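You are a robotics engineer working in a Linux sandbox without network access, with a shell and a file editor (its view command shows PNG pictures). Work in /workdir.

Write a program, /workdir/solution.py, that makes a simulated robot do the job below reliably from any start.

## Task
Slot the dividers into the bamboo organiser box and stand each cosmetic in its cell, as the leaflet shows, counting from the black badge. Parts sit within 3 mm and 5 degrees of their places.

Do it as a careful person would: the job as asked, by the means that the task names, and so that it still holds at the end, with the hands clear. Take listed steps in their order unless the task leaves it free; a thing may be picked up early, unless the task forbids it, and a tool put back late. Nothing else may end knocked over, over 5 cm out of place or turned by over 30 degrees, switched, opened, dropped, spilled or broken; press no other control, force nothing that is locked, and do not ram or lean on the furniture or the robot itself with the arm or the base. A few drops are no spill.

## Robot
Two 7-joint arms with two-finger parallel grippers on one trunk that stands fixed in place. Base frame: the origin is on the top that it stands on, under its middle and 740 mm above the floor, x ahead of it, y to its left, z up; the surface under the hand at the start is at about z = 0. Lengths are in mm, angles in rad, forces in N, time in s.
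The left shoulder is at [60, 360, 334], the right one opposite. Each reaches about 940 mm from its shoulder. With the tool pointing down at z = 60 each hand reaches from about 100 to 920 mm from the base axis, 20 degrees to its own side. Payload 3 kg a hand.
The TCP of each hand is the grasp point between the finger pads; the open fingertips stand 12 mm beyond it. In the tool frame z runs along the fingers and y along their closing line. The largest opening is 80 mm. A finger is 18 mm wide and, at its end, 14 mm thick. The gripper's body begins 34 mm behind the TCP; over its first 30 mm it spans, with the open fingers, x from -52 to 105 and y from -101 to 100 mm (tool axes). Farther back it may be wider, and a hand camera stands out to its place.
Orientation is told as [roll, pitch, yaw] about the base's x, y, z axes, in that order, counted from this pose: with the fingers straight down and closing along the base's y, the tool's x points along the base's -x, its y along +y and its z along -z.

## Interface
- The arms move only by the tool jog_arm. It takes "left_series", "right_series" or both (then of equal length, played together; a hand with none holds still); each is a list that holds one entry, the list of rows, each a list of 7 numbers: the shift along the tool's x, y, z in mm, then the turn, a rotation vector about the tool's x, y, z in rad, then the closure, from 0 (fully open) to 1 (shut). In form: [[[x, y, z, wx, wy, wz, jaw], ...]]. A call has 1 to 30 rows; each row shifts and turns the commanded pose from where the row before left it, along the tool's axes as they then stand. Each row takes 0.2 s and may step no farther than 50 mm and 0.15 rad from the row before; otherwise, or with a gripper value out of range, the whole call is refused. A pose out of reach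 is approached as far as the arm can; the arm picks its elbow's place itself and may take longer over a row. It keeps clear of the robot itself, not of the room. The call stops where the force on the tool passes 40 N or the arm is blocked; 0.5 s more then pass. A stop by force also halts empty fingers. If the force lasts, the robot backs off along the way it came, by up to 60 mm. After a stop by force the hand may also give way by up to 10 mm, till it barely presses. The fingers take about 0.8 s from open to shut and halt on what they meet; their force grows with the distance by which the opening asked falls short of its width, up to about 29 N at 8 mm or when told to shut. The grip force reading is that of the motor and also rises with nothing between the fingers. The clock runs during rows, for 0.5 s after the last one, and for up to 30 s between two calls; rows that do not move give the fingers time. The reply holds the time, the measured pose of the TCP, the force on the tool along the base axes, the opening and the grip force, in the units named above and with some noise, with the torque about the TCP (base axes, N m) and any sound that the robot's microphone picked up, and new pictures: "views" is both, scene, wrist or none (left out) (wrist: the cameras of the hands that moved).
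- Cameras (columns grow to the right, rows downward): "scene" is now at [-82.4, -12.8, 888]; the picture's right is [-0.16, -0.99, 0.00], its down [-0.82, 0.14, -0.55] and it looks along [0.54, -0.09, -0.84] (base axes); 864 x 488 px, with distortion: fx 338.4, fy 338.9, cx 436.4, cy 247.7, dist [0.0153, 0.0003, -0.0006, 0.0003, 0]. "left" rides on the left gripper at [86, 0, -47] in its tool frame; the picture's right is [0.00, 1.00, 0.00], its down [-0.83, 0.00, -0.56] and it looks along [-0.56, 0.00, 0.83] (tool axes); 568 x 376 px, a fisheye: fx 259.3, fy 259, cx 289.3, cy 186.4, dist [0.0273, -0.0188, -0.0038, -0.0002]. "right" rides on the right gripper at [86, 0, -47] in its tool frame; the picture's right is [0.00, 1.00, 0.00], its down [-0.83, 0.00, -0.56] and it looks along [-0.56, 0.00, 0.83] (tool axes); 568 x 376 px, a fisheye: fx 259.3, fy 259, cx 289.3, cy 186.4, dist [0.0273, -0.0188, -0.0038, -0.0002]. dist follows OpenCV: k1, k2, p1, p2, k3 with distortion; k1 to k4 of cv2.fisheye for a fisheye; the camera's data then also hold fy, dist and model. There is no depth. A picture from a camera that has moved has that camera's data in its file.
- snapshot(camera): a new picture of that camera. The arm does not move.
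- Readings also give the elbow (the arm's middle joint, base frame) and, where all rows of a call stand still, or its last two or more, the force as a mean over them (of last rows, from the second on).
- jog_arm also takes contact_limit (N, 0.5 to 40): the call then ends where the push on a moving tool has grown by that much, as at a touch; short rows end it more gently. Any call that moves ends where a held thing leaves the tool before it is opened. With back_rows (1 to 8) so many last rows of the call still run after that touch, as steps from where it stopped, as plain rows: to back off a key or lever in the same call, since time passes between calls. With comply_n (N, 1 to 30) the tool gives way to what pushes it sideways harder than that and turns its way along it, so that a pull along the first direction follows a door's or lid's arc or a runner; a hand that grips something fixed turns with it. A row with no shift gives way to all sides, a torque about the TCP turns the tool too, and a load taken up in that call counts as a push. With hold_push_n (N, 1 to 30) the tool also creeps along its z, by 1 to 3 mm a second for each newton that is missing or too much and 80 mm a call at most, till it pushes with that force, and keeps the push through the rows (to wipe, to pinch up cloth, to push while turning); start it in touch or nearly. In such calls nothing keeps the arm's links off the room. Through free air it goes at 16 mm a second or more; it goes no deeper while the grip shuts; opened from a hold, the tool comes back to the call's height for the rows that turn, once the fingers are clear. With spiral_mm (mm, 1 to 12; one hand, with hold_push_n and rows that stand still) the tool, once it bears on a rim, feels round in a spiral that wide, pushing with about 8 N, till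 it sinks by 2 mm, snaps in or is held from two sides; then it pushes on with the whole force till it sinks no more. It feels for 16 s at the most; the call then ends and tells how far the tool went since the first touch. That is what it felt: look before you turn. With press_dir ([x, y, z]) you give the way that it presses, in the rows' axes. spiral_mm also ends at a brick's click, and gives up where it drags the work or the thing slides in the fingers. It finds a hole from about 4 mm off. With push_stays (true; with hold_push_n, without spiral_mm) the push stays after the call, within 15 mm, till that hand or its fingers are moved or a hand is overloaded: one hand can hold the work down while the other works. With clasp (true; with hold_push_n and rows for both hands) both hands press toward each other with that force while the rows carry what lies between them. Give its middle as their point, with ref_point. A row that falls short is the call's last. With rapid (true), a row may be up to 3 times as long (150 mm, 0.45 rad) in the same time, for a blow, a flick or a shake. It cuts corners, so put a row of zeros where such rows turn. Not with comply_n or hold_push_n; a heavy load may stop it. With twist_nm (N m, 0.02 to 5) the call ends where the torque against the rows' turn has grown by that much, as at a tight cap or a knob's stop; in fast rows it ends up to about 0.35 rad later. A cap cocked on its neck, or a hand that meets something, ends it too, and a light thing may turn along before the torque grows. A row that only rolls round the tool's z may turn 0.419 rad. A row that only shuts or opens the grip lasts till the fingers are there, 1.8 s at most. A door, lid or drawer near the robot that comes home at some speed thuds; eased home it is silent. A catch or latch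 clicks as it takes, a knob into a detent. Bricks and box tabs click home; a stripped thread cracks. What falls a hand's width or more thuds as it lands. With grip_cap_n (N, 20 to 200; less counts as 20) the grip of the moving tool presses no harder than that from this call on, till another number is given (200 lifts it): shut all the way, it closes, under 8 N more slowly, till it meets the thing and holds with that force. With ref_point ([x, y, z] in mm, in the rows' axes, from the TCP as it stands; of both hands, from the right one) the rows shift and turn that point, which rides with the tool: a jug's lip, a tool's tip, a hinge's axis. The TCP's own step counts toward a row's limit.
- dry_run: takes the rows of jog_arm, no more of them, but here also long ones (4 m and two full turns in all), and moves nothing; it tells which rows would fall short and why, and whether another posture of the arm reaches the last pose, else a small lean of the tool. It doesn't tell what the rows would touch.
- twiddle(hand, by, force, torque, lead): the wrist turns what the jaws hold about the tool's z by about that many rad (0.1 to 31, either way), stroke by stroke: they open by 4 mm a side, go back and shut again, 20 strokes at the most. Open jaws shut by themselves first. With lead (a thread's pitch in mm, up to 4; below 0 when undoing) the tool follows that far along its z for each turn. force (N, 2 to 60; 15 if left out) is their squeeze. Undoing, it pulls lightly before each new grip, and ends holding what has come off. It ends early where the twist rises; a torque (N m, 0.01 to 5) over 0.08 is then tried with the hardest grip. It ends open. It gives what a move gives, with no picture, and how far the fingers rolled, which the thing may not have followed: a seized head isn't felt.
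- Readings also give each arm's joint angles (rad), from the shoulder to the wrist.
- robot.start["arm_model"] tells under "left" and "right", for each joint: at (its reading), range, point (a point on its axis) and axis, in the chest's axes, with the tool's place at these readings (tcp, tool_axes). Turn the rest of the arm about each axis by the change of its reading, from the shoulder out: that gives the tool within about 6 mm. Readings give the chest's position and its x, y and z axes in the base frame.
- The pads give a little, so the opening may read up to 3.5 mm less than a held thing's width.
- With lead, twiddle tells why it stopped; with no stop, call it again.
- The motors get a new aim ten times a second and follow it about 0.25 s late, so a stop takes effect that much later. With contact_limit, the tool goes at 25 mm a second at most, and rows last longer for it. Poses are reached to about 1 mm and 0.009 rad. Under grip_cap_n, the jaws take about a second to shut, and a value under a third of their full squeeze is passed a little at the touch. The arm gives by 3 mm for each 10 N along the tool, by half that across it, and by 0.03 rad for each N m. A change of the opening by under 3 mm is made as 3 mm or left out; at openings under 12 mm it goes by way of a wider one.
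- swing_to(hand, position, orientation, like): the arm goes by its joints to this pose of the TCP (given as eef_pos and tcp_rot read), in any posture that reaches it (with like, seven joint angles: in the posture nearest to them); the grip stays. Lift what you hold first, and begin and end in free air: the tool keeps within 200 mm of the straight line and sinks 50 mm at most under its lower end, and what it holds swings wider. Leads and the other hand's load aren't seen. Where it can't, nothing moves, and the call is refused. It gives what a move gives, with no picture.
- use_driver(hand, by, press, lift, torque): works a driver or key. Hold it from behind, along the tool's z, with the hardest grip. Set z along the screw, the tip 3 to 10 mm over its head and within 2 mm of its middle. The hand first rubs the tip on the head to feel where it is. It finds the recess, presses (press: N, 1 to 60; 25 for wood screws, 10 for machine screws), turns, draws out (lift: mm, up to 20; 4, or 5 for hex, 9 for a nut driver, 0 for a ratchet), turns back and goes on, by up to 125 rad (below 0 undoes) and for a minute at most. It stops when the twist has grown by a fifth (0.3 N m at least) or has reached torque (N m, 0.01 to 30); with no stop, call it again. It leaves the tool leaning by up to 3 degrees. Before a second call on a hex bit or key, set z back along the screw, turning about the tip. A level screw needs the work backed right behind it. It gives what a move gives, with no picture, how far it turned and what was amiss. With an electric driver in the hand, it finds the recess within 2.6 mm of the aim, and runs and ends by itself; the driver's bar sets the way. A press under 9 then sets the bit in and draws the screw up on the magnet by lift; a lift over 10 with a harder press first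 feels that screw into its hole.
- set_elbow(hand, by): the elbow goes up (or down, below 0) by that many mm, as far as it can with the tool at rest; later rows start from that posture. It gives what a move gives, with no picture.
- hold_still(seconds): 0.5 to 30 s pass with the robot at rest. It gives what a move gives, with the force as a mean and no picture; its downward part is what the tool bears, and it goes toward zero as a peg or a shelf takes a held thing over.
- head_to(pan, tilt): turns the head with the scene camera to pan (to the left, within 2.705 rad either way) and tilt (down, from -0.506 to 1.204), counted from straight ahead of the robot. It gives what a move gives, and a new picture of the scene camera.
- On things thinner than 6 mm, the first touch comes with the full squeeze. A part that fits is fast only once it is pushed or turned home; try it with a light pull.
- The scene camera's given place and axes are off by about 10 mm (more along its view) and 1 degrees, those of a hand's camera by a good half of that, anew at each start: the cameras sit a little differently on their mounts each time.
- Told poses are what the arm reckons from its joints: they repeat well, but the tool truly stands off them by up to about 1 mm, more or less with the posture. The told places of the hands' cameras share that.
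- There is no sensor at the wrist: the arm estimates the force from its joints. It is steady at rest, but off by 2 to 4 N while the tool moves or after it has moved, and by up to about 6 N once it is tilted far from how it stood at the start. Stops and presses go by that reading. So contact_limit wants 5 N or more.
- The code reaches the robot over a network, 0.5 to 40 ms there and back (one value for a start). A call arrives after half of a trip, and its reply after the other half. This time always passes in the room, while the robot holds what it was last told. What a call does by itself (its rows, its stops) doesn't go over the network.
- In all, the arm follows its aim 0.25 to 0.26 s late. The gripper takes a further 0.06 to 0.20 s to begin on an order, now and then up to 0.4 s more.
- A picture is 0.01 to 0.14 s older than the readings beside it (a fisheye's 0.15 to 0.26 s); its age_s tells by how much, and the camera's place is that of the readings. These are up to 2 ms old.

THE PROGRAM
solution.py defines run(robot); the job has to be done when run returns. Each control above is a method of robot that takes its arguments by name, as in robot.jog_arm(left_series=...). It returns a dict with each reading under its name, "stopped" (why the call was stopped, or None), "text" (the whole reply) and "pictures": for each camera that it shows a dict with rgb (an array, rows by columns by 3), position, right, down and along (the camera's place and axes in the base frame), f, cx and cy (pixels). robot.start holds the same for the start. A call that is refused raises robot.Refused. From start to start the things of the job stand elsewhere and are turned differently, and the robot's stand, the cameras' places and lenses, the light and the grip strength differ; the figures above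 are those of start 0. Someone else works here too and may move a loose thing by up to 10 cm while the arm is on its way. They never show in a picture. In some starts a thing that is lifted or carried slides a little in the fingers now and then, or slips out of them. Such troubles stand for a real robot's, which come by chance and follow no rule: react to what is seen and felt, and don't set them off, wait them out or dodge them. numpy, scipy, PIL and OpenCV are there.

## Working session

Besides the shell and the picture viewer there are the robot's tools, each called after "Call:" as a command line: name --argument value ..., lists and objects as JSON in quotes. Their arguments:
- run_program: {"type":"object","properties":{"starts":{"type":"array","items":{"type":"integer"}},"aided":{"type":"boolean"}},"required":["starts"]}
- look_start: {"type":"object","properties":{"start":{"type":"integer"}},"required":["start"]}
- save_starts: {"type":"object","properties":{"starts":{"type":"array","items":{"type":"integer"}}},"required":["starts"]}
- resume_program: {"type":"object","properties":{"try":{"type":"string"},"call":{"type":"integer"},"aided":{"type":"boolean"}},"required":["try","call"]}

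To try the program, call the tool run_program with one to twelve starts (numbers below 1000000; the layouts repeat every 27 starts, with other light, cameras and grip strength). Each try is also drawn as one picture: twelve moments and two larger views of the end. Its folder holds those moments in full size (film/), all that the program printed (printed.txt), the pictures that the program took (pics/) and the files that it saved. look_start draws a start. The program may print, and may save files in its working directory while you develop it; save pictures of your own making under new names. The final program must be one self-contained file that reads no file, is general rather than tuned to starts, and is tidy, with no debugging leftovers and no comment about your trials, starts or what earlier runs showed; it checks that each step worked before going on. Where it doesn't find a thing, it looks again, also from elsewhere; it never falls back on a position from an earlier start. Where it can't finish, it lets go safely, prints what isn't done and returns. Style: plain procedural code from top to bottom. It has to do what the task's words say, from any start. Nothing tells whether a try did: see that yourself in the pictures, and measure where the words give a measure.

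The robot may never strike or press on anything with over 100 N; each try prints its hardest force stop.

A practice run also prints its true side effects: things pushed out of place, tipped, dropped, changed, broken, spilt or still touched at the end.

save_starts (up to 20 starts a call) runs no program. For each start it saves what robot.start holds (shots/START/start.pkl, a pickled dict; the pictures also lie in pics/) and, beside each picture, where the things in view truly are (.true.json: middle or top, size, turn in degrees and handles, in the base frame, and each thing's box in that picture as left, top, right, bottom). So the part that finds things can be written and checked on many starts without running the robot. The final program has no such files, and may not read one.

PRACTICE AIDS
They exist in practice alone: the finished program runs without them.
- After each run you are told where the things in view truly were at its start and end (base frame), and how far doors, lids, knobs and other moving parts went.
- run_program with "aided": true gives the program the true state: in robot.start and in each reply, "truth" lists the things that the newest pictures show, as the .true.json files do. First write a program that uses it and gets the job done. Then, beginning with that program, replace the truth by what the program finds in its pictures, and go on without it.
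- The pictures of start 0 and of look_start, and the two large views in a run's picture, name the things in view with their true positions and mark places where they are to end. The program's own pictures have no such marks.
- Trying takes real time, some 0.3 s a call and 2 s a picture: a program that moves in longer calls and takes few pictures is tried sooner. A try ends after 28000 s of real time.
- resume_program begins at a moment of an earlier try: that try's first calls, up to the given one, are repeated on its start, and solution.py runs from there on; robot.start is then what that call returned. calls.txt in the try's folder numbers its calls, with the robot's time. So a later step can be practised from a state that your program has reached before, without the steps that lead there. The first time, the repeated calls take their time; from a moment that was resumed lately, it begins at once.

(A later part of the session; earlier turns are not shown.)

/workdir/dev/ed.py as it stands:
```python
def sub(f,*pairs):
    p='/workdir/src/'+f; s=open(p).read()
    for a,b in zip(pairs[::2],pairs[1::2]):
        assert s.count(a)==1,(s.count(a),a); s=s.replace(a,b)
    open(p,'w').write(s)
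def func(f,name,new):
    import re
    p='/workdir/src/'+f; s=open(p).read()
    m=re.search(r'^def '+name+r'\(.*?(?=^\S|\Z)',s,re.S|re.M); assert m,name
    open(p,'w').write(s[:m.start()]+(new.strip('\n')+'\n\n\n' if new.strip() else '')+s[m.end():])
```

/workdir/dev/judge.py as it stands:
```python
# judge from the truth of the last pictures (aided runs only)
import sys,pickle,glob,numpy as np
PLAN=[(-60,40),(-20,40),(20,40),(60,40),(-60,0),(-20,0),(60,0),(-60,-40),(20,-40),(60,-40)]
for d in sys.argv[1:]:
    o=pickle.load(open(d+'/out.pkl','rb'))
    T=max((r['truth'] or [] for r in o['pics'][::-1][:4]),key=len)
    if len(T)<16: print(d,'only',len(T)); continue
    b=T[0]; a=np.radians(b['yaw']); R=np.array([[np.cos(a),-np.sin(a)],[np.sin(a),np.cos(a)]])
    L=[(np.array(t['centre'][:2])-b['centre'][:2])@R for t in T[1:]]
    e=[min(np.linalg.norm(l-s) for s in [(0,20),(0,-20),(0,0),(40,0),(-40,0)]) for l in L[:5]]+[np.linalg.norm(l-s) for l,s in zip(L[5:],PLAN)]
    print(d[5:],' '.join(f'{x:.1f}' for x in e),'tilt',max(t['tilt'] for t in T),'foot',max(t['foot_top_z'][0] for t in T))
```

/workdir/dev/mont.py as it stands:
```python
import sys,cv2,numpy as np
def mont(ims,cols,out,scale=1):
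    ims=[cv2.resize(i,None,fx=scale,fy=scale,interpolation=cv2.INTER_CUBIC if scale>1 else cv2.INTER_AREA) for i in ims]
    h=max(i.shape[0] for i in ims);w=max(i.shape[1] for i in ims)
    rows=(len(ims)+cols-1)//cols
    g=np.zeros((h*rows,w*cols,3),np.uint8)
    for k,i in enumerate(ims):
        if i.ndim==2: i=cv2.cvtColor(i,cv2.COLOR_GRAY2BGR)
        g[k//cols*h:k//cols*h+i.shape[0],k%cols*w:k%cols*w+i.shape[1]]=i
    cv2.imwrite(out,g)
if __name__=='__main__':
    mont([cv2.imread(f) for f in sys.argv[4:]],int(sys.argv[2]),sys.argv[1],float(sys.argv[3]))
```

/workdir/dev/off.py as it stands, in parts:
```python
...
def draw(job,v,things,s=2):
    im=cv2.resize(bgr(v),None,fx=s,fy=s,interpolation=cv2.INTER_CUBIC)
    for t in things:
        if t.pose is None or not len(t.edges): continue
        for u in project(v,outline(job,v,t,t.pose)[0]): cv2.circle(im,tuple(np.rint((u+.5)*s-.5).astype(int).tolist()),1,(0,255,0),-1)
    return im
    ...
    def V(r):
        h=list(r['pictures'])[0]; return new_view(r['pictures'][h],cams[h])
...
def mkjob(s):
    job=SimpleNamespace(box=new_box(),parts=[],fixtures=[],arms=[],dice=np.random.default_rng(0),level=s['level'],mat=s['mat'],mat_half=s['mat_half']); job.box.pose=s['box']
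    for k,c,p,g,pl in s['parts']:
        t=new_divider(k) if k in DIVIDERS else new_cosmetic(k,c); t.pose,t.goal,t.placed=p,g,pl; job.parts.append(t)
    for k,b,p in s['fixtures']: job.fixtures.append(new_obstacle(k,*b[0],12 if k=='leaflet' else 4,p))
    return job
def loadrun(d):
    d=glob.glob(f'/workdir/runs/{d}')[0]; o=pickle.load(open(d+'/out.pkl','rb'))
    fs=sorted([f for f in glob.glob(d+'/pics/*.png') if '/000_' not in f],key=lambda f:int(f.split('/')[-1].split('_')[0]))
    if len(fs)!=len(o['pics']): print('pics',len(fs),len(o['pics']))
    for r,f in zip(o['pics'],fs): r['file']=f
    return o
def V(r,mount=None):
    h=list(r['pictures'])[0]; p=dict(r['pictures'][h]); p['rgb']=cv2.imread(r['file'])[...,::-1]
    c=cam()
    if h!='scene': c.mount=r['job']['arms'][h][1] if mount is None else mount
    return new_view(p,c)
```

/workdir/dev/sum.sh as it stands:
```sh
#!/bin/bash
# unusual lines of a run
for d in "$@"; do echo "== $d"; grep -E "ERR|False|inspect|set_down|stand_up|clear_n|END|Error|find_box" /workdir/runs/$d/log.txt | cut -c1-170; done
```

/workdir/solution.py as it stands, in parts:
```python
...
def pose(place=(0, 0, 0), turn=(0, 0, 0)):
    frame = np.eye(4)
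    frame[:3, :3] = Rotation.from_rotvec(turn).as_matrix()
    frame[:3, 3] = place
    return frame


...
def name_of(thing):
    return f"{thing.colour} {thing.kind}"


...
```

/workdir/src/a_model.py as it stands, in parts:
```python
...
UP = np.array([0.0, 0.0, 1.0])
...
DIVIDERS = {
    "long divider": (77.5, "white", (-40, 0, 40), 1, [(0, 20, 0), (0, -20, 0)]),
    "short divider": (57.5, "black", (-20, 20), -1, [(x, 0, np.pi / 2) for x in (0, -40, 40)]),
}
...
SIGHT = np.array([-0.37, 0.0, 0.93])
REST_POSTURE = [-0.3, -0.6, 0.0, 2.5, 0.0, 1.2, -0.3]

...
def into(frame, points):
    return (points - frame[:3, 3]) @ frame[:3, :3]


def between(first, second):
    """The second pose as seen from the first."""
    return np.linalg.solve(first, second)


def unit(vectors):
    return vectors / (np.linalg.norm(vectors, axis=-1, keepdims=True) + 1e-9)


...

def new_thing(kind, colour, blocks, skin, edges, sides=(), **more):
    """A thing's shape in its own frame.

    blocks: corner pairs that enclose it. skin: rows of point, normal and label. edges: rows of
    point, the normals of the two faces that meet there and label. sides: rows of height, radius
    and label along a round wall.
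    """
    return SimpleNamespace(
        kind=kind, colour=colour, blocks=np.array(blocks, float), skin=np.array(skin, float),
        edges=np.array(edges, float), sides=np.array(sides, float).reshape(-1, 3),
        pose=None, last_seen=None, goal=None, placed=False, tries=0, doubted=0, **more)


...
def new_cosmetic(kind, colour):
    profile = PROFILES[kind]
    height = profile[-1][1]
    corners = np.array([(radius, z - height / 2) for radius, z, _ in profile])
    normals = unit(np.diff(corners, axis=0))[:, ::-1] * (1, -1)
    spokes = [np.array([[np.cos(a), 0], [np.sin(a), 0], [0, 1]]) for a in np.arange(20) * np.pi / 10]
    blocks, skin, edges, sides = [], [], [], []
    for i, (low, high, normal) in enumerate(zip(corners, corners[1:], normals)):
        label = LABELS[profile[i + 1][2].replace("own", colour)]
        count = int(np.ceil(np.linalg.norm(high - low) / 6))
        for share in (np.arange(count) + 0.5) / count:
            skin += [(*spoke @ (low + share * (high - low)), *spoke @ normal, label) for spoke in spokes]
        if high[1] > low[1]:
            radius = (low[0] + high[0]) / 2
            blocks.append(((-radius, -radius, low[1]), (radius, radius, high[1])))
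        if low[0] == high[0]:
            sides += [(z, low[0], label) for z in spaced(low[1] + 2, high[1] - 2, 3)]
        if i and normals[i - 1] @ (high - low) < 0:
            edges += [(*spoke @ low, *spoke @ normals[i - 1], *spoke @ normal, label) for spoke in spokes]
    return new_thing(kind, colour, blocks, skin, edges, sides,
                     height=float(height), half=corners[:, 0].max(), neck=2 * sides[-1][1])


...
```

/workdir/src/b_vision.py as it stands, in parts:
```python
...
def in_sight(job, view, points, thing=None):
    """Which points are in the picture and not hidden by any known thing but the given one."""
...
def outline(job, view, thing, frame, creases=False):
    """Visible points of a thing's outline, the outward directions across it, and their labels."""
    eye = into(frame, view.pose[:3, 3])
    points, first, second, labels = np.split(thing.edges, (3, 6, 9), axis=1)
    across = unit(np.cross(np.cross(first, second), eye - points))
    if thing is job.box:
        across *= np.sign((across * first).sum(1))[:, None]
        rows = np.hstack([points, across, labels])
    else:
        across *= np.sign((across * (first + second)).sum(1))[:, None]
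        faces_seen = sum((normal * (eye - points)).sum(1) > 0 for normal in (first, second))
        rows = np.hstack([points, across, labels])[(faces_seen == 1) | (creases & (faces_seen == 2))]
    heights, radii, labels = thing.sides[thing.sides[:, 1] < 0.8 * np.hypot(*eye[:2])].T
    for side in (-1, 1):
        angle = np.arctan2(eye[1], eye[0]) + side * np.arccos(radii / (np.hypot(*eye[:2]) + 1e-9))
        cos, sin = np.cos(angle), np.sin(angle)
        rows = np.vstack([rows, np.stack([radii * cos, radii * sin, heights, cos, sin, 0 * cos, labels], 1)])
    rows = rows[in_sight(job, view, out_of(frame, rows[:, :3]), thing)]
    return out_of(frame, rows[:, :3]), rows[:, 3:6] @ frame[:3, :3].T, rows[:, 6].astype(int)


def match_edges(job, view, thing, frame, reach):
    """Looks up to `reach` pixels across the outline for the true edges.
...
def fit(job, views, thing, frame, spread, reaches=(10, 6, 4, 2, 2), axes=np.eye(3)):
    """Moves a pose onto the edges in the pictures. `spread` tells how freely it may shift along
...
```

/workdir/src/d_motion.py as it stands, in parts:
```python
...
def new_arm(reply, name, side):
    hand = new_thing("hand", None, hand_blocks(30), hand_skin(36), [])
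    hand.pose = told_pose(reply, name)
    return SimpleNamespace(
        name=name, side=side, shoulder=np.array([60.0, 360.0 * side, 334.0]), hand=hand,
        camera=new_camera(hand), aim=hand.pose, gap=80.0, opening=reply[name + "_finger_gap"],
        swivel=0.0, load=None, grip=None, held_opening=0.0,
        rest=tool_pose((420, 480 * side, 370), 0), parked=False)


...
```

Call:
run_program --starts '[1,3,4,5,8,9]' --aided true

```text
start 1: the program ran to its end; ended at 949 s after 575 calls; force stops 0; side effects: none; picture: runs/017_start1/film.png
truly, at the start (base frame, mm): bamboo organiser box middle [467.0, -28.0, 29.0], turned 135.0 degrees; long divider middle [672.0, -149.0, 26.0], turned 135.0 degrees; long divider middle [633.0, -188.0, 26.0], turned 135.0 degrees; short divider middle [590.0, -230.0, 26.0], turned 135.0 degrees; short divider middle [551.0, -269.0, 26.0], turned 135.0 degrees; short divider middle [513.0, -308.0, 26.0], turned 135.0 degrees; nail varnish middle [297.0, 113.0, 45.0], turned 135.0 degrees; nail varnish middle [240.0, -42.0, 45.0], turned 135.0 degrees; nail varnish middle [400.0, 117.0, 45.0], turned 135.0 degrees; nail varnish middle [244.0, 60.0, 45.0], turned 135.0 degrees; lipstick tube middle [301.0, 216.0, 46.0], turned 135.0 degrees; lipstick tube middle [293.0, 11.0, 46.0], turned 135.0 degrees; lipstick tube middle [191.0, 7.0, 46.0], turned 135.0 degrees; balm stick middle [194.0, 110.0, 39.0], turned 135.0 degrees; balm stick middle [346.0, 64.0, 39.0], turned 135.0 degrees; balm stick middle [350.0, 166.0, 39.0], turned 135.0 degrees
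truly, at the end (base frame, mm): bamboo organiser box middle [468.0, -28.0, 29.0], turned 135.0 degrees; long divider middle [482.0, -14.0, 32.0], turned 135.0 degrees; long divider middle [453.0, -43.0, 32.0], turned 135.0 degrees; short divider middle [467.0, -28.0, 32.0], turned 45.0 degrees; short divider middle [495.0, -56.0, 32.0], turned 45.0 degrees; short divider middle [439.0, 0.0, 32.0], turned -135.0 degrees; nail varnish middle [482.0, -98.0, 51.0], turned 139.0 degrees; nail varnish middle [452.0, -71.0, 51.0], turned 151.0 degrees; nail varnish middle [424.0, -42.0, 51.0], turned 132.0 degrees; nail varnish middle [397.0, -14.0, 51.0], turned 136.0 degrees; lipstick tube middle [510.0, -69.0, 52.0], turned 107.0 degrees; lipstick tube middle [482.0, -42.0, 52.0], turned 124.0 degrees; lipstick tube middle [425.0, 15.0, 52.0], turned 104.0 degrees; balm stick middle [538.0, -42.0, 45.0], turned -168.0 degrees; balm stick middle [482.0, 15.0, 45.0], turned 157.0 degrees; balm stick middle [455.0, 43.0, 45.0], turned 114.0 degrees
Setback: the pink lipstick does not sit in its place.
Setback: the pink lipstick does not sit in its place.
All parts are in place.

start 3: the program ran to its end; ended at 1755 s after 984 calls; force stops 1, the hardest at 40 N; side effects: none; picture: runs/017_start3/film.png
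truly, at the start (base frame, mm): bamboo organiser box middle [560.0, -100.0, 29.0], turned 90.0 degrees; long divider middle [620.0, -330.0, 26.0], turned 90.0 degrees; long divider middle [565.0, -330.0, 26.0], turned 90.0 degrees; short divider middle [505.0, -330.0, 26.0], turned 90.0 degrees; short divider middle [450.0, -330.0, 26.0], turned 90.0 degrees; short divider middle [395.0, -330.0, 26.0], turned 90.0 degrees; nail varnish middle [540.0, 120.0, 45.0], turned 90.0 degrees; nail varnish middle [390.0, 50.0, 45.0], turned 90.0 degrees; nail varnish middle [615.0, 50.0, 45.0], turned 90.0 degrees; nail varnish middle [465.0, 120.0, 45.0], turned 90.0 degrees; lipstick tube middle [615.0, 190.0, 46.0], turned 90.0 degrees; lipstick tube middle [465.0, 50.0, 46.0], turned 90.0 degrees; lipstick tube middle [390.0, 120.0, 46.0], turned 90.0 degrees; balm stick middle [465.0, 190.0, 39.0], turned 90.0 degrees; balm stick middle [540.0, 50.0, 39.0], turned 90.0 degrees; balm stick middle [615.0, 120.0, 39.0], turned 90.0 degrees
truly, at the end (base frame, mm): bamboo organiser box middle [560.0, -101.0, 29.0], turned 90.0 degrees; long divider middle [580.0, -102.0, 32.0], turned 90.0 degrees; long divider middle [540.0, -102.0, 32.0], turned 90.0 degrees; short divider middle [560.0, -101.0, 32.0], turned -180.0 degrees; short divider middle [560.0, -142.0, 32.0], turned 0.0 degrees; short divider middle [395.0, -330.0, 26.0], turned 90.0 degrees; nail varnish middle [520.0, -161.0, 51.0], turned 91.0 degrees; nail varnish middle [521.0, -122.0, 51.0], turned 88.0 degrees; nail varnish middle [521.0, -81.0, 51.0], turned 88.0 degrees; nail varnish middle [520.0, -41.0, 51.0], turned 88.0 degrees; lipstick tube middle [561.0, -162.0, 52.0], turned 96.0 degrees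; lipstick tube middle [560.0, -121.0, 52.0], turned 51.0 degrees; lipstick tube middle [559.0, -41.0, 52.0], turned 118.0 degrees; balm stick middle [601.0, -161.0, 45.0], turned 119.0 degrees; balm stick middle [600.0, -82.0, 45.0], turned 92.0 degrees; balm stick middle [600.0, -41.0, 45.0], turned -167.0 degrees
Setback: the white long divider is not in sight.
Setback: the left hand did not get to its aim: None.
Setback: the left hand did not get to its aim: None.
Setback: the left hand did not get to its aim: None.
Setback: the left hand did not get to its aim: None.
Setback: the left hand did not get to its aim: None.
Setback: the left hand did not get to its aim: None.
Setback: the left hand did not get to its aim: None.
Setback: the left hand did not get to its aim: None.
Setback: the left hand did not get to its aim: None.
Setback: the left hand did not get to its aim: None.
Not in place: black short divider.

start 4: the program ran to its end; ended at 1525 s after 851 calls; force stops 0; side effects: none; picture: runs/017_start4/film.png
truly, at the start (base frame, mm): bamboo organiser box middle [560.0, -100.0, 29.0], turned 90.0 degrees; long divider middle [620.0, -330.0, 26.0], turned 90.0 degrees; long divider middle [565.0, -330.0, 26.0], turned 90.0 degrees; short divider middle [505.0, -330.0, 26.0], turned 90.0 degrees; short divider middle [450.0, -330.0, 26.0], turned 90.0 degrees; short divider middle [395.0, -330.0, 26.0], turned 90.0 degrees; nail varnish middle [540.0, 120.0, 45.0], turned 90.0 degrees; nail varnish middle [390.0, 50.0, 45.0], turned 90.0 degrees; nail varnish middle [615.0, 50.0, 45.0], turned 90.0 degrees; nail varnish middle [465.0, 120.0, 45.0], turned 90.0 degrees; lipstick tube middle [615.0, 190.0, 46.0], turned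 90.0 degrees; lipstick tube middle [465.0, 50.0, 46.0], turned 90.0 degrees; lipstick tube middle [390.0, 120.0, 46.0], turned 90.0 degrees; balm stick middle [465.0, 190.0, 39.0], turned 90.0 degrees; balm stick middle [540.0, 50.0, 39.0], turned 90.0 degrees; balm stick middle [615.0, 120.0, 39.0], turned 90.0 degrees
truly, at the end (base frame, mm): bamboo organiser box middle [562.0, -101.0, 29.0], turned 90.0 degrees; long divider middle [582.0, -101.0, 32.0], turned 90.0 degrees; long divider middle [542.0, -101.0, 32.0], turned 90.0 degrees; short divider middle [562.0, -101.0, 32.0], turned -180.0 degrees; short divider middle [562.0, -142.0, 32.0], turned -180.0 degrees; short divider middle [395.0, -330.0, 26.0], turned 90.0 degrees; nail varnish middle [521.0, -161.0, 51.0], turned 91.0 degrees; nail varnish middle [522.0, -122.0, 51.0], turned 92.0 degrees; nail varnish middle [522.0, -83.0, 51.0], turned 89.0 degrees; nail varnish middle [521.0, -42.0, 51.0], turned 93.0 degrees; lipstick tube middle [562.0, -161.0, 52.0], turned 94.0 degrees; lipstick tube middle [563.0, -121.0, 52.0], turned 120.0 degrees; lipstick tube middle [561.0, -41.0, 52.0], turned 123.0 degrees; balm stick middle [602.0, -161.0, 45.0], turned 114.0 degrees; balm stick middle [602.0, -81.0, 45.0], turned 89.0 degrees; balm stick middle [602.0, -41.0, 45.0], turned 121.0 degrees
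Setback: the left hand did not get to its aim: None.
Setback: the left hand did not get to its aim: None.
Setback: the left hand did not get to its aim: None.
Setback: the left hand did not get to its aim: None.
Setback: the left hand did not get to its aim: None.
Setback: the left hand did not get to its aim: None.
Setback: the left hand did not get to its aim: None.
Setback: the left hand did not get to its aim: None.
Setback: the left hand did not get to its aim: None.
Setback: the left hand did not get to its aim: None.
Setback: the left hand did not get to its aim: None.
Not in place: black short divider.

start 5: the program ran to its end; ended at 1488 s after 837 calls; force stops 0; side effects: none; picture: runs/017_start5/film.png
truly, at the start (base frame, mm): bamboo organiser box middle [560.0, -100.0, 29.0], turned 90.0 degrees; long divider middle [620.0, -330.0, 26.0], turned 90.0 degrees; long divider middle [565.0, -330.0, 26.0], turned 90.0 degrees; short divider middle [505.0, -330.0, 26.0], turned 90.0 degrees; short divider middle [450.0, -330.0, 26.0], turned 90.0 degrees; short divider middle [395.0, -330.0, 26.0], turned 90.0 degrees; nail varnish middle [540.0, 120.0, 45.0], turned 90.0 degrees; nail varnish middle [390.0, 50.0, 45.0], turned 90.0 degrees; nail varnish middle [615.0, 50.0, 45.0], turned 90.0 degrees; nail varnish middle [465.0, 120.0, 45.0], turned 90.0 degrees; lipstick tube middle [615.0, 190.0, 46.0], turned 90.0 degrees; lipstick tube middle [465.0, 50.0, 46.0], turned 90.0 degrees; lipstick tube middle [390.0, 120.0, 46.0], turned 90.0 degrees; balm stick middle [465.0, 190.0, 39.0], turned 90.0 degrees; balm stick middle [540.0, 50.0, 39.0], turned 90.0 degrees; balm stick middle [615.0, 120.0, 39.0], turned 90.0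 degrees
truly, at the end (base frame, mm): bamboo organiser box middle [559.0, -101.0, 29.0], turned 90.0 degrees; long divider middle [579.0, -100.0, 32.0], turned 90.0 degrees; long divider middle [539.0, -101.0, 32.0], turned 90.0 degrees; short divider middle [560.0, -101.0, 32.0], turned 0.0 degrees; short divider middle [559.0, -141.0, 32.0], turned -180.0 degrees; short divider middle [395.0, -330.0, 26.0], turned 90.0 degrees; nail varnish middle [520.0, -162.0, 51.0], turned 89.0 degrees; nail varnish middle [520.0, -121.0, 51.0], turned 90.0 degrees; nail varnish middle [519.0, -82.0, 51.0], turned 94.0 degrees; nail varnish middle [520.0, -42.0, 51.0], turned 87.0 degrees; lipstick tube middle [560.0, -161.0, 52.0], turned 101.0 degrees; lipstick tube middle [560.0, -121.0, 52.0], turned 115.0 degrees; lipstick tube middle [559.0, -40.0, 52.0], turned 124.0 degrees; balm stick middle [600.0, -162.0, 45.0], turned 122.0 degrees; balm stick middle [599.0, -82.0, 45.0], turned 89.0 degrees; balm stick middle [597.0, -42.0, 45.0], turned 26.0 degrees
Setback: the left hand did not get to its aim: None.
Setback: the left hand did not get to its aim: None.
Setback: the left hand did not get to its aim: None.
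Setback: the left hand did not get to its aim: None.
Setback: the left hand did not get to its aim: None.
Setback: the left hand did not get to its aim: None.
Setback: the left hand did not get to its aim: None.
Setback: the left hand did not get to its aim: None.
Setback: the left hand did not get to its aim: None.
Setback: the left hand did not get to its aim: None.
Setback: the left hand did not get to its aim: None.
Not in place: black short divider.

start 8: the program ran to its end; ended at 740 s after 457 calls; force stops 0; side effects: none; picture: runs/017_start8/film.png
truly, at the start (base frame, mm): bamboo organiser box middle [467.0, -28.0, 29.0], turned 135.0 degrees; long divider middle [672.0, -148.0, 26.0], turned 135.0 degrees; long divider middle [633.0, -187.0, 26.0], turned 135.0 degrees; short divider middle [590.0, -230.0, 26.0], turned 135.0 degrees; short divider middle [552.0, -269.0, 26.0], turned 135.0 degrees; short divider middle [513.0, -308.0, 26.0], turned 135.0 degrees; nail varnish middle [297.0, 113.0, 45.0], turned 135.0 degrees; nail varnish middle [240.0, -42.0, 45.0], turned 135.0 degrees; nail varnish middle [400.0, 117.0, 45.0], turned 135.0 degrees; nail varnish middle [244.0, 60.0, 45.0], turned 135.0 degrees; lipstick tube middle [301.0, 216.0, 46.0], turned 135.0 degrees; lipstick tube middle [293.0, 11.0, 46.0], turned 135.0 degrees; lipstick tube middle [191.0, 7.0, 46.0], turned 135.0 degrees; balm stick middle [194.0, 110.0, 39.0], turned 135.0 degrees; balm stick middle [346.0, 64.0, 39.0], turned 135.0 degrees; balm stick middle [350.0, 166.0, 39.0], turned 135.0 degrees
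truly, at the end (base frame, mm): bamboo organiser box middle [468.0, -29.0, 29.0], turned 134.0 degrees; long divider middle [482.0, -15.0, 32.0], turned 135.0 degrees; long divider middle [454.0, -43.0, 32.0], turned 135.0 degrees; short divider middle [468.0, -29.0, 32.0], turned -135.0 degrees; short divider middle [496.0, -57.0, 32.0], turned 45.0 degrees; short divider middle [440.0, -1.0, 32.0], turned -135.0 degrees; nail varnish middle [481.0, -99.0, 51.0], turned 136.0 degrees; nail varnish middle [453.0, -70.0, 51.0], turned 150.0 degrees; nail varnish middle [425.0, -43.0, 51.0], turned 135.0 degrees; nail varnish middle [397.0, -14.0, 51.0], turned 136.0 degrees; lipstick tube middle [511.0, -71.0, 52.0], turned 115.0 degrees; lipstick tube middle [482.0, -42.0, 52.0], turned 129.0 degrees; lipstick tube middle [425.0, 14.0, 52.0], turned 111.0 degrees; balm stick middle [539.0, -43.0, 45.0], turned 76.0 degrees; balm stick middle [483.0, 14.0, 45.0], turned 152.0 degrees; balm stick middle [454.0, 43.0, 45.0], turned 123.0 degrees
All parts are in place.

start 9: the program ran to its end; ended at 1620 s after 913 calls; force stops 0; side effects: none; picture: runs/017_start9/film.png
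truly, at the start (base frame, mm): bamboo organiser box middle [560.0, -100.0, 29.0], turned 90.0 degrees; long divider middle [620.0, -330.0, 26.0], turned 90.0 degrees; long divider middle [565.0, -330.0, 26.0], turned 90.0 degrees; short divider middle [505.0, -330.0, 26.0], turned 90.0 degrees; short divider middle [450.0, -330.0, 26.0], turned 90.0 degrees; short divider middle [395.0, -330.0, 26.0], turned 90.0 degrees; nail varnish middle [540.0, 120.0, 45.0], turned 90.0 degrees; nail varnish middle [390.0, 50.0, 45.0], turned 90.0 degrees; nail varnish middle [615.0, 50.0, 45.0], turned 90.0 degrees; nail varnish middle [465.0, 120.0, 45.0], turned 90.0 degrees; lipstick tube middle [615.0, 190.0, 46.0], turned 90.0 degrees; lipstick tube middle [465.0, 50.0, 46.0], turned 90.0 degrees; lipstick tube middle [390.0, 120.0, 46.0], turned 90.0 degrees; balm stick middle [465.0, 190.0, 39.0], turned 90.0 degrees; balm stick middle [540.0, 50.0, 39.0], turned 90.0 degrees; balm stick middle [615.0, 120.0, 39.0], turned 90.0 degrees
truly, at the end (base frame, mm): bamboo organiser box middle [561.0, -101.0, 29.0], turned 90.0 degrees; long divider middle [582.0, -101.0, 32.0], turned 90.0 degrees; long divider middle [541.0, -101.0, 32.0], turned 90.0 degrees; short divider middle [561.0, -101.0, 32.0], turned 179.0 degrees; short divider middle [562.0, -141.0, 32.0], turned -1.0 degrees; short divider middle [395.0, -330.0, 26.0], turned 90.0 degrees; nail varnish middle [522.0, -161.0, 51.0], turned 89.0 degrees; nail varnish middle [521.0, -121.0, 51.0], turned 86.0 degrees; nail varnish middle [522.0, -82.0, 51.0], turned 91.0 degrees; nail varnish middle [521.0, -41.0, 51.0], turned 89.0 degrees; lipstick tube middle [562.0, -161.0, 52.0], turned 100.0 degrees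; lipstick tube middle [562.0, -122.0, 52.0], turned 115.0 degrees; lipstick tube middle [560.0, -40.0, 52.0], turned 117.0 degrees; balm stick middle [602.0, -161.0, 45.0], turned 108.0 degrees; balm stick middle [602.0, -79.0, 45.0], turned 89.0 degrees; balm stick middle [603.0, -42.0, 45.0], turned 116.0 degrees
Setback: the left hand did not get to its aim: None.
Setback: the left hand did not get to its aim: None.
Setback: the left hand did not get to its aim: None.
Setback: the left hand did not get to its aim: None.
Setback: the left hand did not get to its aim: None.
Setback: the left hand did not get to its aim: None.
Setback: the left hand did not get to its aim: None.
Setback: the left hand did not get to its aim: None.
Setback: the left hand did not get to its aim: None.
Setback: the left hand did not get to its aim: None.
Setback: the blue balm does not sit in its place.
Not in place: black short divider.
```

```bash
cd /workdir; cat > dev/odd.sh <<'EOF'
#!/bin/bash
for d in "$@"; do echo "== $d"; grep -E "\['|\[\"" /workdir/runs/$d/moves.txt | awk '$5!=0' | grep -v "put_in/lower\|set_down/lower" | grep -v "\['stops so far: [0-9]*'\]" | sed 's/hand out of reach, approached as far as the arm can//' | cut -c1-340 | head -${N:-4}; done
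EOF
chmod +x dev/odd.sh; dev/odd.sh 017_start3 017_start4; dev/sum.sh 017_start1 017_start8; grep -E "locate|best_fit" runs/017_start3/log.txt | tail -8 | cut -c1-200; grep -E "balm" runs/017_start9/log.txt | grep -E "check_g|confirm|lower" | cut -c1-150; python3 dev/judge.py runs/017*
```

```text
== 017_start3
302 503.3 deal_with/put_in/let_go right 1 [559.5, -100.1, 44.5] [0.005, 0.009, -3.138] [-0.5, -0.4, 0.9] 14.4 [0.2, 0.6, 0.2, 2.1, -0.3, 0.5, -2.5] ['stops so far: 1, the hardest at 40 N']
303 505.6 deal_with/put_in/let_go right 9 [559.0, -99.7, 120.0] [0.004, 0.009, -3.138] [-0.4, 1.0, 0.3] 14.4 [0.2, 0.4, 0.3, 2.2, -0.2, 0.6, -2.5] ['stops so far: 1, the hardest at 40 N']
307 510.7 pick_up/close_on/travel right 15 [449.3, -329.9, 120.3] [-0.002, 0.002, 1.572] [0.3, 0.8, 0.5] 26.3 [0.1, -0.0, 0.0, 2.8, -0.0, 0.4, -1.5] ['stops so far: 1, the hardest at 40 N']
310 516.2 deal_with/pick_up/close_on right 18 [449.2, -330.0, 40.0] [-0.002, 0.002, 1.572] [-0.6, -0.3, 0.9] 26.3 [0.1, 0.3, 0.0, 2.7, -0.0, 0.1, -1.5] ['stops so far: 1, the hardest at 40 N']
== 017_start4
191 300.4 pick_up/close_on/travel left 30 [395.0, -288.2, 451.7] [-0.005, -0.002, -1.489] [0.3, 1.1, 0.1] 25.9 [1.0, 0.8, 0.3, 0.5, -0.2, 1.8, -0.3] ['left : row 26 (row 26: the arm is stretched; short by 9.0 mm and 0.01']
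192 301.2 recover/attempt/free_hands left 8 [394.4, -286.6, 453.4] [-0.003, 0.002, -1.489] [0.1, 0.9, 0.5] 25.9 [1.0, 0.8, 0.3, 0.5, -0.2, 1.8, -0.4] ['left : row 1 (row 1: the arm is stretched; short by 9.0 mm and 0.0 ra']
234 382.8 pick_up/close_on/travel left 30 [395.7, -284.0, 454.2] [0.004, 0.0, -1.478] [0.7, 1.7, -0.6] 25.9 [0.9, 0.8, 0.5, 0.6, -0.4, 1.8, -0.3] ['left : row 26 (row 26: the arm would meet the other arm; short by 13.']
277 464.1 pick_up/close_on/travel left 30 [395.6, -287.5, 454.8] [-0.001, -0.005, -1.487] [1.9, 1.1, -0.1] 25.9 [1.0, 0.9, 0.2, 0.4, -0.1, 1.8, -0.4] ['left : row 26 (row 26: the arm is stretched; short by 9.0 mm and 0.01']
== 017_start1
 363    confirm pink lipstick <[509.8 -61.4  51.8] y135.0 t0.0> err[-0.2  0.6 -0.2] true y107.0 t0 -> False m [0.72]
 380    confirm pink lipstick <[510.1 -62.   51.8] y134.8 t0.0> err[ 0.1 -0.  -0.2] true y107.0 t0 -> False m [0.91]
 380 inspect ((pink lipstick)) -> None 0.7s
 380 ERR deal_with the pink lipstick does not sit in its place
 434    confirm pink lipstick <[508.7 -77.9  51.8] y134.8 t0.0> err[-0.3  1.1 -0.2] true y92.0 t0 -> False m [0.74]
 451    confirm pink lipstick <[508.6 -77.9  51.8] y134.9 t0.0> err[-0.4  1.1 -0.2] true y92.0 t0 -> False m [0.89]
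 451 inspect ((pink lipstick)) -> None 0.7s
 451 ERR deal_with the pink lipstick does not sit in its place
 574 inspect ((red varnish,teal varnish,purple varnish,yellow varnish,pink lipstick,red lipstick,orange lipstick,green balm,blue balm,yellow balm)) -> None 1.4s
 575 END clock 948.7 cpu 30 pics 105
== 017_start8
 456 inspect ((red varnish,teal varnish,purple varnish,yellow varnish,pink lipstick,red lipstick,orange lipstick,green balm,blue balm,yellow balm)) -> None 1.4s
 457 END clock 740.3 cpu 27 pics 80
 156    locate black short divider <[ 504.1 -329.7   25.3] y-90.1 t0.0> err[-0.9  0.3 -0.7] true y90.0 t0 -> None m [0.78 0.74 0.78]
 156    locate black short divider <[ 449.1 -329.7   25.3] y89.9 t0.0> err[-0.9  0.3 -0.7] true y90.0 t0 -> None m [0.78 0.74 0.78]
 156    locate white long divider <[ 563.8 -329.7   25.3] y-90.0 t0.0> err[-1.2  0.3 -0.7] true y90.0 t0 -> None m [0.4  0.7  0.52 0.5 ]
 175 best_fit ((v,v,v,v),white long divider,(<[324.8   5.8  27. ] y-88.9 t35.4>,<[320.2  54.1  19.5] y-90.1 t103.9>,<[320.3  33.2  19.2] y-90.2 t102.3>,<[323.4 -59.6  22.3] y-89.1 t36.7>,<[320.8 -58.9
 190 best_fit ((v,v,v),white long divider,(<[ 328.8 -211.9   17.3] y89.1 t0.0>,<[ 329.1 -292.2   17.3] y87.2 t0.0>,<[ 329.  -228.8   17.3] y87.7 t0.0>,<[ 332.1 -248.7   20.2] y91.9 t9.0>,<[ 332.9 -270
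 210 best_fit ((v,v,v,v),white long divider,(<[ 666.7 -129.4   26.2] y-75.6 t37.9>,<[667.3 -82.9  26.8] y-91.1 t35.2>,<[665.3 -95.8  22.1] y-85.0 t32.7>,<[ 659.7 -107.    38.2] y-93.7 t30.2>,<[667.7 -
 210    locate white long divider None  -> None m [0.15 0.53 0.36 0.21]
 267    locate white long divider <[ 618.9 -330.    25.3] y90.0 t0.0> err[-1.1 -0.  -0.7] true y90.0 t0 -> None m [0.43 0.46 0.33 0.43]
 765    check_grip blue balm <[599.9 -78.  101.5] y-89.8 t5.6> err[-1.1  2.   6.5] true y89.0 t1 -> None m [0.71 0.71 0.93]
 769    check_grip blue balm <[601.4 -80.5  85.9] y-89.9 t1.1> err[-0.6  2.5  5.9] true y89.0 t6 -> None m [0.93]
 769    lower blue balm <[601.4 -80.5  85.9] y-89.9 t1.1> err[-0.6  2.5  5.9] true y89.0 t6 -> False m [0.93]
 773    check_grip blue balm <[600.6 -80.3  94.5] y-89.4 t0.6> err[-0.4  2.7  5.5] true y90.0 t5 -> None m [0.96]
 776    lower blue balm <[601.  -81.1  51.3] y-89.9 t0.1> err[ -0.    1.9 -37.7] true y90.0 t5 -> True m []
 780    confirm blue balm <[601.7 -83.8  45. ] y90.3 t0.0> err[-0.3  0.2  0. ] true y89.0 t0 -> False m [0.87]
 800    confirm blue balm <[602.7 -85.3  45. ] y90.0 t0.0> err[ 0.7 -1.3  0. ] true y89.0 t0 -> False m [0.9]
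 849    check_grip yellow balm <[602.6 -42.4  96.7] y-105.2 t0.5> err[-0.4  0.6  1.7] true y115.0 t0 -> None m [0.93]
 852    lower yellow balm <[602.2 -41.4  47.1] y-104.5 t0.1> err[ 0.2 42.6  2.1] true y89.0 t0 -> True m []
 856    confirm yellow balm <[602.6 -41.5  45. ] y90.2 t0.0> err[-0.4  0.5  0. ] true y116.0 t0 -> True m [0.93]
 867    check_grip green balm <[ 602.  -160.8   94.8] y-14.8 t0.6> err[-0.   0.2 -0.2] true y108.0 t0 -> None m [0.94]
 870    lower green balm <[ 602.4 -160.9   44.9] y-14.8 t0.3> err[  0.4   0.1 -50.1] true y108.0 t0 -> True m []
 874    confirm green balm <[ 601.  -159.7   45.1] y90.4 t0.0> err[-1.   1.3  0.1] true y108.0 t0 -> True m [0.9]
 886    check_grip blue balm <[601.6 -80.6 112.1] y90.5 t0.4> err[ 0.6 -1.6  2.1] true y90.0 t1 -> None m [0.93]
 889    lower blue balm <[602.7 -80.7  47.4] y89.9 t0.2> err[ -0.3 -38.7   2.4] true y116.0 t0 -> True m []
 893    confirm blue balm <[602.5 -80.6  45. ] y89.9 t0.0> err[ 0.5 -1.6  0. ] true y89.0 t0 -> True m [0.92]
 911    confirm green balm <[ 602.3 -162.    45.1] y90.1 t0.0> err[ 0.3 -1.   0.1] true y108.0 t0 -> True m [0.86]
 911    confirm blue balm <[603.  -80.2  45. ] y90.1 t0.0> err[ 1.  -1.2  0. ] true y89.0 t0 -> True m [0.91]
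 911    confirm yellow balm <[603.8 -42.8  45. ] y90.0 t0.0> err[ 0.8 -0.8  0. ] true y116.0 t0 -> True m [0.91]
017_start1 0.2 1.2 1.0 1.3 0.8 0.7 1.9 1.6 0.3 1.5 0.2 0.8 0.7 0.6 1.2 tilt 0 foot 14.0
017_start3 1.0 1.0 0.0 1.0 250.9 0.0 1.4 1.0 0.0 1.4 0.0 1.0 1.0 1.0 0.0 tilt 2 foot 14.0
017_start4 0.0 0.0 0.0 1.0 252.2 1.0 1.0 2.0 1.4 0.0 1.0 1.0 0.0 0.0 0.0 tilt 0 foot 14.0
017_start5 1.0 0.0 1.0 0.0 250.2 1.4 1.0 1.0 1.4 1.0 1.0 1.0 1.4 1.0 2.2 tilt 0 foot 14.0
017_start8 0.4 0.4 0.0 0.8 0.8 1.0 1.2 0.7 0.7 1.8 1.4 1.3 1.5 0.8 1.5 tilt 0 foot 14.0
017_start9 1.0 0.0 0.0 1.0 251.5 1.0 0.0 1.4 0.0 1.0 1.4 1.4 1.0 2.2 2.2 tilt 0 foot 14.0
```

```bash
cd /workdir && sed -i "s/grep -v \"\\\\\['stops so far: \[0-9\]\*'\\\\\]\"/grep -v \"\\\\['stops so far[^']*'\\\\]\"/" dev/odd.sh; grep -E "pink" runs/017_start1/log.txt | grep -E "check_g|close_on" | cut -c1-150; awk '($1>=292 && $1<=301)' runs/017_start3/moves.txt | cut -c1-300; awk '($1>=285 && $1<=306)' runs/017_start3/log.txt | cut -c1-150; cat > dev/show.py <<'EOF'
# show.py run:call ...   crops of pictures with the believed outlines
exec(open('/workdir/dev/off.py').read())
ims=[]; full='-f' in sys.argv
for a in [a for a in sys.argv[1:] if a[0]!='-']:
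    d,n=a.split(':'); o=loadrun(d); r=min(o['pics'],key=lambda r:abs(r['n']-int(n)))
    job=mkjob(r['job']); v=V(r)
    im=draw(job,v,[job.box,*job.parts],1 if full else 2)
    ims.append(im if full else im[200:560,400:760])
k=2 if full else 3
ims+=[0*ims[0]]*(-len(ims)%k)
cv2.imwrite('/workdir/dev/m.png',np.vstack([np.hstack(ims[i:i+k]) for i in range(0,len(ims),k)]))
EOF
python3 dev/show.py 017_start1:356 017_start1:425 017_start9:765
```

```text
 351    close_on pink lipstick <[300.1 216.   45.7] y-62.5 t0.0> err[-0.9 -0.  -0.3] true y135.0 t0 -> None m [0.89 0.9 ]
 356    check_grip pink lipstick <[509.5 -73.6 102. ] y-89.9 t6.8> err[-0.5 -3.6 -1. ] true y108.0 t0 -> None m [0.64 0.47 0.35 0.45]
 422    close_on pink lipstick <[509.6 -62.   51.8] y134.8 t0.0> err[-0.4 -0.  -0.2] true y107.0 t0 -> None m [0.87 0.86]
 427    check_grip pink lipstick <[509.5 -65.9 102.7] y120.4 t7.0> err[0.5 4.1 0.7] true y93.0 t2 -> None m [0.62 0.39 0.49 0.35]
 491    close_on pink lipstick <[508.3 -77.5  51.8] y134.9 t0.0> err[-0.7  1.5 -0.2] true y92.0 t0 -> None m [0.93 0.96 0.89]
 496    check_grip pink lipstick <[509.1 -70.8 102.3] y149.6 t0.7> err[0.1 1.2 0.3] true y107.0 t0 -> None m [0.36 0.56 0.43 0.49]
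292 487.1 deal_with/pick_up/close_on right 1 [505.0, -330.4, 40.4] [0.0, 0.003, 1.572] [-0.5, 0.6, -0.1] 3.3 [0.1, 0.4, -0.1, 2.5, 0.1, 0.2, -1.6] 
293 488.9 attempt/deal_with/pick_up right 6 [504.3, -330.6, 95.9] [0.0, 0.003, 1.572] [0.7, 0.2, 0.1] 3.3 [0.2, 0.2, -0.1, 2.6, 0.0, 0.4, -1.5] 
295 492.4 line_up/hover_over/travel right 15 [559.2, -99.9, 96.5] [-0.002, 0.002, 3.141] [-1.0, 0.1, 1.0] 3.3 [0.2, 0.4, 0.3, 2.2, -0.2, 0.6, -2.5] 
298 494.7 attempt/deal_with/put_in right 2 [559.2, -99.9, 96.4] [0.007, 0.0, -3.133] [-1.6, 1.0, 1.0] 3.3 [0.2, 0.4, 0.2, 2.2, -0.2, 0.6, -2.5] 
299 498.7 deal_with/put_in/lead_in right 17 [559.6, -100.4, 72.0] [0.004, 0.009, -3.138] [0.3, 0.7, 0.1] 3.3 [0.2, 0.5, 0.2, 2.2, -0.2, 0.5, -2.5] 
300 500.6 deal_with/put_in/lower right 7 [559.5, -100.2, 51.7] [0.004, 0.009, -3.138] [2.0, -0.4, 1.2] 3.3 [0.2, 0.5, 0.2, 2.2, -0.3, 0.5, -2.5] 
301 502.3 deal_with/put_in/lower right 9 [559.5, -100.1, 44.6] [0.004, 0.009, -3.138] [-0.5, -0.7, 1.3] 3.3 [0.2, 0.6, 0.2, 2.1, -0.3, 0.5, -2.5] ['stops so far: 1, the hardest at 40 N', 'stopped in row 6 (right hand): the force on the tool passed its limit at 40 N (the readings are from after the s
 286    confirm white long divider <[ 578.6 -100.6   31.3] y90.1 t0.0> err[-0.4 -0.6 -0.7] true y90.0 t0 -> True m [0.9]
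 286 deal_with (white long divider) -> None 0.5s
 292    close_on black short divider <[ 503.9 -329.3   25.3] y-89.9 t0.0> err[-1.1  0.7 -0.7] true y90.0 t0 -> None m [0.96 0.96]
 297    check_grip black short divider <[ 558.2 -100.3   82. ] y-0.2 t0.4> err[-0.8 -0.3 -0. ] true y180.0 t0 -> None m [0.88]
 301    lower black short divider <[ 558.6 -100.4   30.1] y0.1 t0.2> err[ -0.4  -0.4 -51.9] true y180.0 t0 -> True m []
 305    confirm black short divider <[ 559.1 -100.9   31.3] y-179.9 t0.0> err[-0.9 -0.9 -0.7] true y-180.0 t0 -> True m [0.74]
 305 deal_with (black short divider) -> None 0.4s
```

View /workdir/dev/m.png

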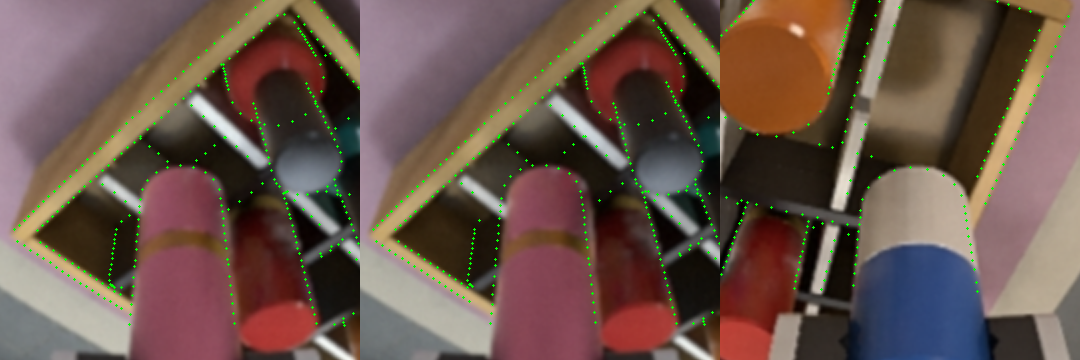

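```bash
cd /workdir && cat > dev/t4.py <<'EOF'
exec(open('/workdir/dev/off.py').read())
def hovers(pats):
  for pat in pats:
   for d in sorted(glob.glob('/workdir/runs/'+pat)):
    o=loadrun(d.split('/')[-1]); prev=None
    for r in o['pics']:
        if 'line_up' in r['stack'] and prev is not None and 'close_on' in prev['stack']:
            h=list(r['pictures'])[0]; hp,m,g=r['job']['arms'][h]
            if g is None or not r['truth']: continue
            job=mkjob(r['job']); part=min([p for p in job.parts if p.pose is not None],key=lambda p:np.linalg.norm(p.pose[:3,3]-(hp@g)[:3,3]))
            t=min(r['truth'],key=lambda t:np.linalg.norm(t['centre']-part.pose[:3,3]))
            yield d.split('/')[-1],r,job,part,hp,g,t
        prev=r
if __name__=='__main__' and len(sys.argv)>1:
  E=[]
  for d,r,job,part,hp,g,t in hovers(sys.argv[1:]):
    e=(t['centre']-part.pose[:3,3])@hp[:3,:3]; E.append([*e,t['tilt']])
    if np.abs(e).max()>1.8 or t['tilt']>2: print(d,r['n'],name_of(part),e,t['tilt'])
  print(len(E),np.mean(E,0),np.std(E,0))
EOF
python3 dev/t4.py '015*' '017*'; grep -n "def \|step\|rows" runs/006_start2/solution.py | tail -30; grep -n "left the tool" -r runs/006_start*/printed.txt | cut -c1-250
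```

```text
118 [ 0.14  0.06 -0.54  0.33] [0.66 0.5  0.56 0.54]
5:def ori(yaw=0.0, pitch=0.0, roll=0.0):
7:def pose(r, hand):
9:def init(robot):
13:def move(h,p=None,yaw=None,pitch=0.,roll=0.,gap=None,step=40.,still=0,**kw):
17:    n=max(1,int(np.ceil(np.linalg.norm(p-A['p'])/step)),int(np.ceil(np.abs(a-A['a']).sum()/0.14)))
20:    rows=[[*map(float,R0.T@(p1-p0)),*map(float,Rot.from_matrix(R0.T@R1).as_rotvec()),1-A['gap']/80] for (p0,R0),(p1,R1) in zip(way,way[1:])]
21:    for i in range(0,len(rows),30):
22:        r=S['r']=S['robot'].jog_arm(**{h+'_series':[rows[i:i+30]]},**kw)
32:def shot(h,tag=''):
34:def run(robot):
38:def near(r,name,p):
44:def job(robot):
49:    def calib(h,yaws):
62:        move(h,[*c,80],y); move(h,[*c,41],step=15); move(h,gap=0); move(h,[*c,100],step=20)
68:        move(h,[*g,45],step=5,contact_limit=10)
82:        move(h,[*c,125]); move(h,[*c,top-6],step=15); move(h,gap=0); move(h,[*c,top+85],step=30)
86:        move(h,[*g,top-1],step=5,contact_limit=8)
87:        move(h,gap=S['r'][h+'_finger_gap']+10); move(h,[*g,130],step=20,still=1); near(shot(h,'cosdone'),t['name'],g)
runs/006_start2/printed.txt:147:183.4 left [465. 120. 167.] err [ 0.3  0.7 -0.8] [-0.    -0.003 -0.005] F [2.0, 0.1, 1.4] gap 0.0 28.7 ['stopped in row 4 (left hand): the held thing left the tool; the commanded pose is now the measured one']
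runs/006_start2/printed.txt:175:212.2 left [465.  50. 169.] err [  0.7   0.5 -18.9] [-0.001 -0.004 -0.006] F [0.0, 1.5, 0.8] gap 0.0 28.7 ['stopped in row 4 (left hand): the held thing left the tool; the commanded pose is now the measured one']
runs/006_start3/printed.txt:14:26.8 right [ 620. -330.  100.] err [-0.5  0.   0.3] [0.003 0.001 0.003] F [0.9, 1.8, -0.3] gap 0.0 17.9 ['stopped in row 3 (right hand): the held thing left the tool; the commanded pose is now the measured one']
runs/006_start3/printed.txt:105:141.0 left [540. 120. 167.] err [ -0.9  -0.1 -13. ] [ 0.003 -0.003  0.001] F [0.0, 0.9, -0.3] gap 0.0 19.6 ['stopped in row 4 (left hand): the held thing left the tool; the commanded pose is now the measured one']
```

```bash
cd /workdir && cat > /tmp/e.py <<'EOF'
exec(open('/workdir/dev/ed.py').read())
sub('a_model.py','''    and label along a round wall.
''','''    and label along a round wall. seams: rows of point and the label above it where colours meet.
''','edges, sides=(), **more','edges, sides=(), seams=(), **more',
'''        pose=None, last_seen''','''        seams=np.array(seams, float).reshape(-1, 4),
        pose=None, last_seen''',
'blocks, skin, edges, sides = [], [], [], []','blocks, skin, edges, sides, seams = [], [], [], [], []',
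'''    return new_thing(kind, colour, blocks, skin, edges, sides,
''','''        if i and profile[i][2] != profile[i + 1][2]:
            seams += [(*spoke @ low, label) for spoke in spokes]
    return new_thing(kind, colour, blocks, skin, edges, sides, seams,
''')
sub('b_vision.py','''    rows = rows[in_sight(''','''    points, labels = np.split(thing.seams, [3], axis=1)
    rays, normals = unit(eye - points), unit(points * (1, 1, 0))
    seams = np.hstack([points, unit(np.cross(np.cross(UP, normals), rays)), labels])
    rows = np.vstack([rows, seams[(rays * normals).sum(1) > 0.25]])
    rows = rows[in_sight(''')
sub('d_motion.py','275 <','238 <','(420, 480 * side, 370)','(380, 620 * side, 370)')
sub('a_model.py','[-0.3, -0.6, 0.0, 2.5, 0.0, 1.2, -0.3]','[-0.7, -0.5, 0.0, 2.5, 0.0, 1.1, -0.7]')
EOF
python3 /tmp/e.py; cat > dev/t5.py <<'EOF'
import sys; sys.argv=sys.argv[:1]
exec(open('/workdir/dev/t4.py').read())
res={}
for d,r,job,part,hp,g,t in hovers(['015*','017*']):
    if part.kind in DIVIDERS: continue
    v=V(r)
    f,m=fit(job,[v],part,part.pose,(0.01,1.5,0.01,0.01,0.0001,0.01),(4,2,2),axes=hp[:3,:3])
    pts,ac,off,n=match_edges(job,v,part,f,2)
    z=into(f,pts)[:,2]+part.height/2; lon=np.abs(unit(ac)[:,2])>0.2
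    res.setdefault(name_of(part),[]).append([m]+[np.mean((off/(ac[:,2]+1e-9))[lon&(abs(z-h)<.01)]) for h in [0,*np.unique(part.seams[:,2]+part.height/2)]])
for k,v in sorted(res.items(),key=lambda k:k[0].split()[1]): print(k,len(v),np.nanmean(v,0),np.nanstd(v,0))
EOF
python3 dev/t5.py 2>&1 | grep -v -i "warn\|ret = \|return"
```

```text
blue balm 9 [0.62 0.45 0.89] [0.08 0.81 0.26]
yellow balm 8 [0.65 0.83 0.7 ] [0.13 0.47 0.09]
green balm 7 [0.69 0.7  0.93] [0.1  1.06 0.52]
red lipstick 8 [ 0.69 -0.08  0.36  0.73] [0.1  0.65 0.59 0.39]
orange lipstick 8 [0.73 0.21 0.28 0.55] [0.07 0.54 0.46 0.41]
pink lipstick 10 [ 0.7  -0.03  0.81  0.84] [0.11 0.38 0.45 0.31]
purple varnish 8 [0.67 1.11 1.06] [0.15 0.58 0.47]
red varnish 8 [0.72 0.81 0.98] [0.17 0.89 0.59]
teal varnish 8 [0.7  1.1  0.99] [0.08 0.46 0.59]
yellow varnish 8 [0.67 1.03 1.18] [0.11 0.38 0.32]
```

```bash
cd /workdir && cat > dev/t5.py <<'EOF'
import sys; sys.argv=sys.argv[:1]
exec(open('/workdir/dev/t4.py').read())
np.set_printoptions(precision=1)
k=0
for d,r,job,part,hp,g,t in hovers(['017_start1']):
    if part.kind in DIVIDERS: continue
    v=V(r)
    f,m=fit(job,[v],part,part.pose,(0.01,1.5,0.01,0.01,0.0001,0.01),(4,2,2),axes=hp[:3,:3])
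    pts,ac,off,n=match_edges(job,v,part,f,2)
    print(name_of(part),round(m,2),len(off),n,between(hp,f)[:3,3]-g[:3,3])
    if name_of(part) in('pink lipstick','blue balm') and k<5: print(off); k+=2
EOF
python3 dev/t5.py
```

```text
purple varnish 0.68 39 50 [-0.   0.2 -0. ]
red varnish 0.5 34 48 [-0.   0.8 -0. ]
teal varnish 0.7 38 47 [-0.   0.2 -0. ]
yellow varnish 0.62 40 47 [-0.  -0.2 -0. ]
red lipstick 0.66 43 53 [-0.  -0.1 -0. ]
orange lipstick 0.84 49 55 [-0.  -0.3 -0. ]
pink lipstick 0.6 42 55 [ 0.   1.1 -0. ]
[-0.3  0.1  0.3  0.6  1.   0.   0.2 -0.  -0.1  0.3  0.4  0.5  0.7  1.   0.9  0.8  1.   0.7 -0.3  0.2  0.3  0.7  0.5  0.4  0.1  0.5  1.6  1.6  1.4  1.7  1.7  1.3  1.2  0.5  0.5  1.  -1.3 -1.4 -0.7
 -0.3 -1.3 -0.7]
pink lipstick 0.59 42 56 [-0.   1.3 -0. ]
[ 1.   1.2  0.2 -0.1 -0.3 -0.5 -0.7 -0.7 -0.5 -0.1  1.9  1.8  1.6  1.7  1.4  1.   0.5  0.4  0.7  0.8  0.4  0.4  0.3 -0.1  1.1 -0.6  1.3  0.2  0.4  0.5  0.5  0.5  0.7  1.1  1.2  1.5  1.1  0.3  0.5
 -0.6 -1.4 -1.5]
pink lipstick 0.56 43 54 [ 0.   0.6 -0. ]
[-0.1 -0.2 -0.1 -0.1 -0.1  0.3  0.5  0.9  1.2  0.1  0.6  0.4  0.5  0.7  0.5  0.7  0.6  1.2  1.   0.2  0.5  0.1  0.4  0.1  0.2  1.6  0.4  0.7  1.7  1.6  1.5 -0.5  0.8 -0.4 -1.1 -1.  -1.2  1.4 -1.4
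 -1.4 -1.6 -1.8 -1. ]
blue balm 0.74 32 38 [-0.   0.5 -0. ]
yellow balm 0.56 26 39 [-0.   0.2 -0. ]
green balm 0.53 24 38 [-0.  -0.4 -0. ]
```

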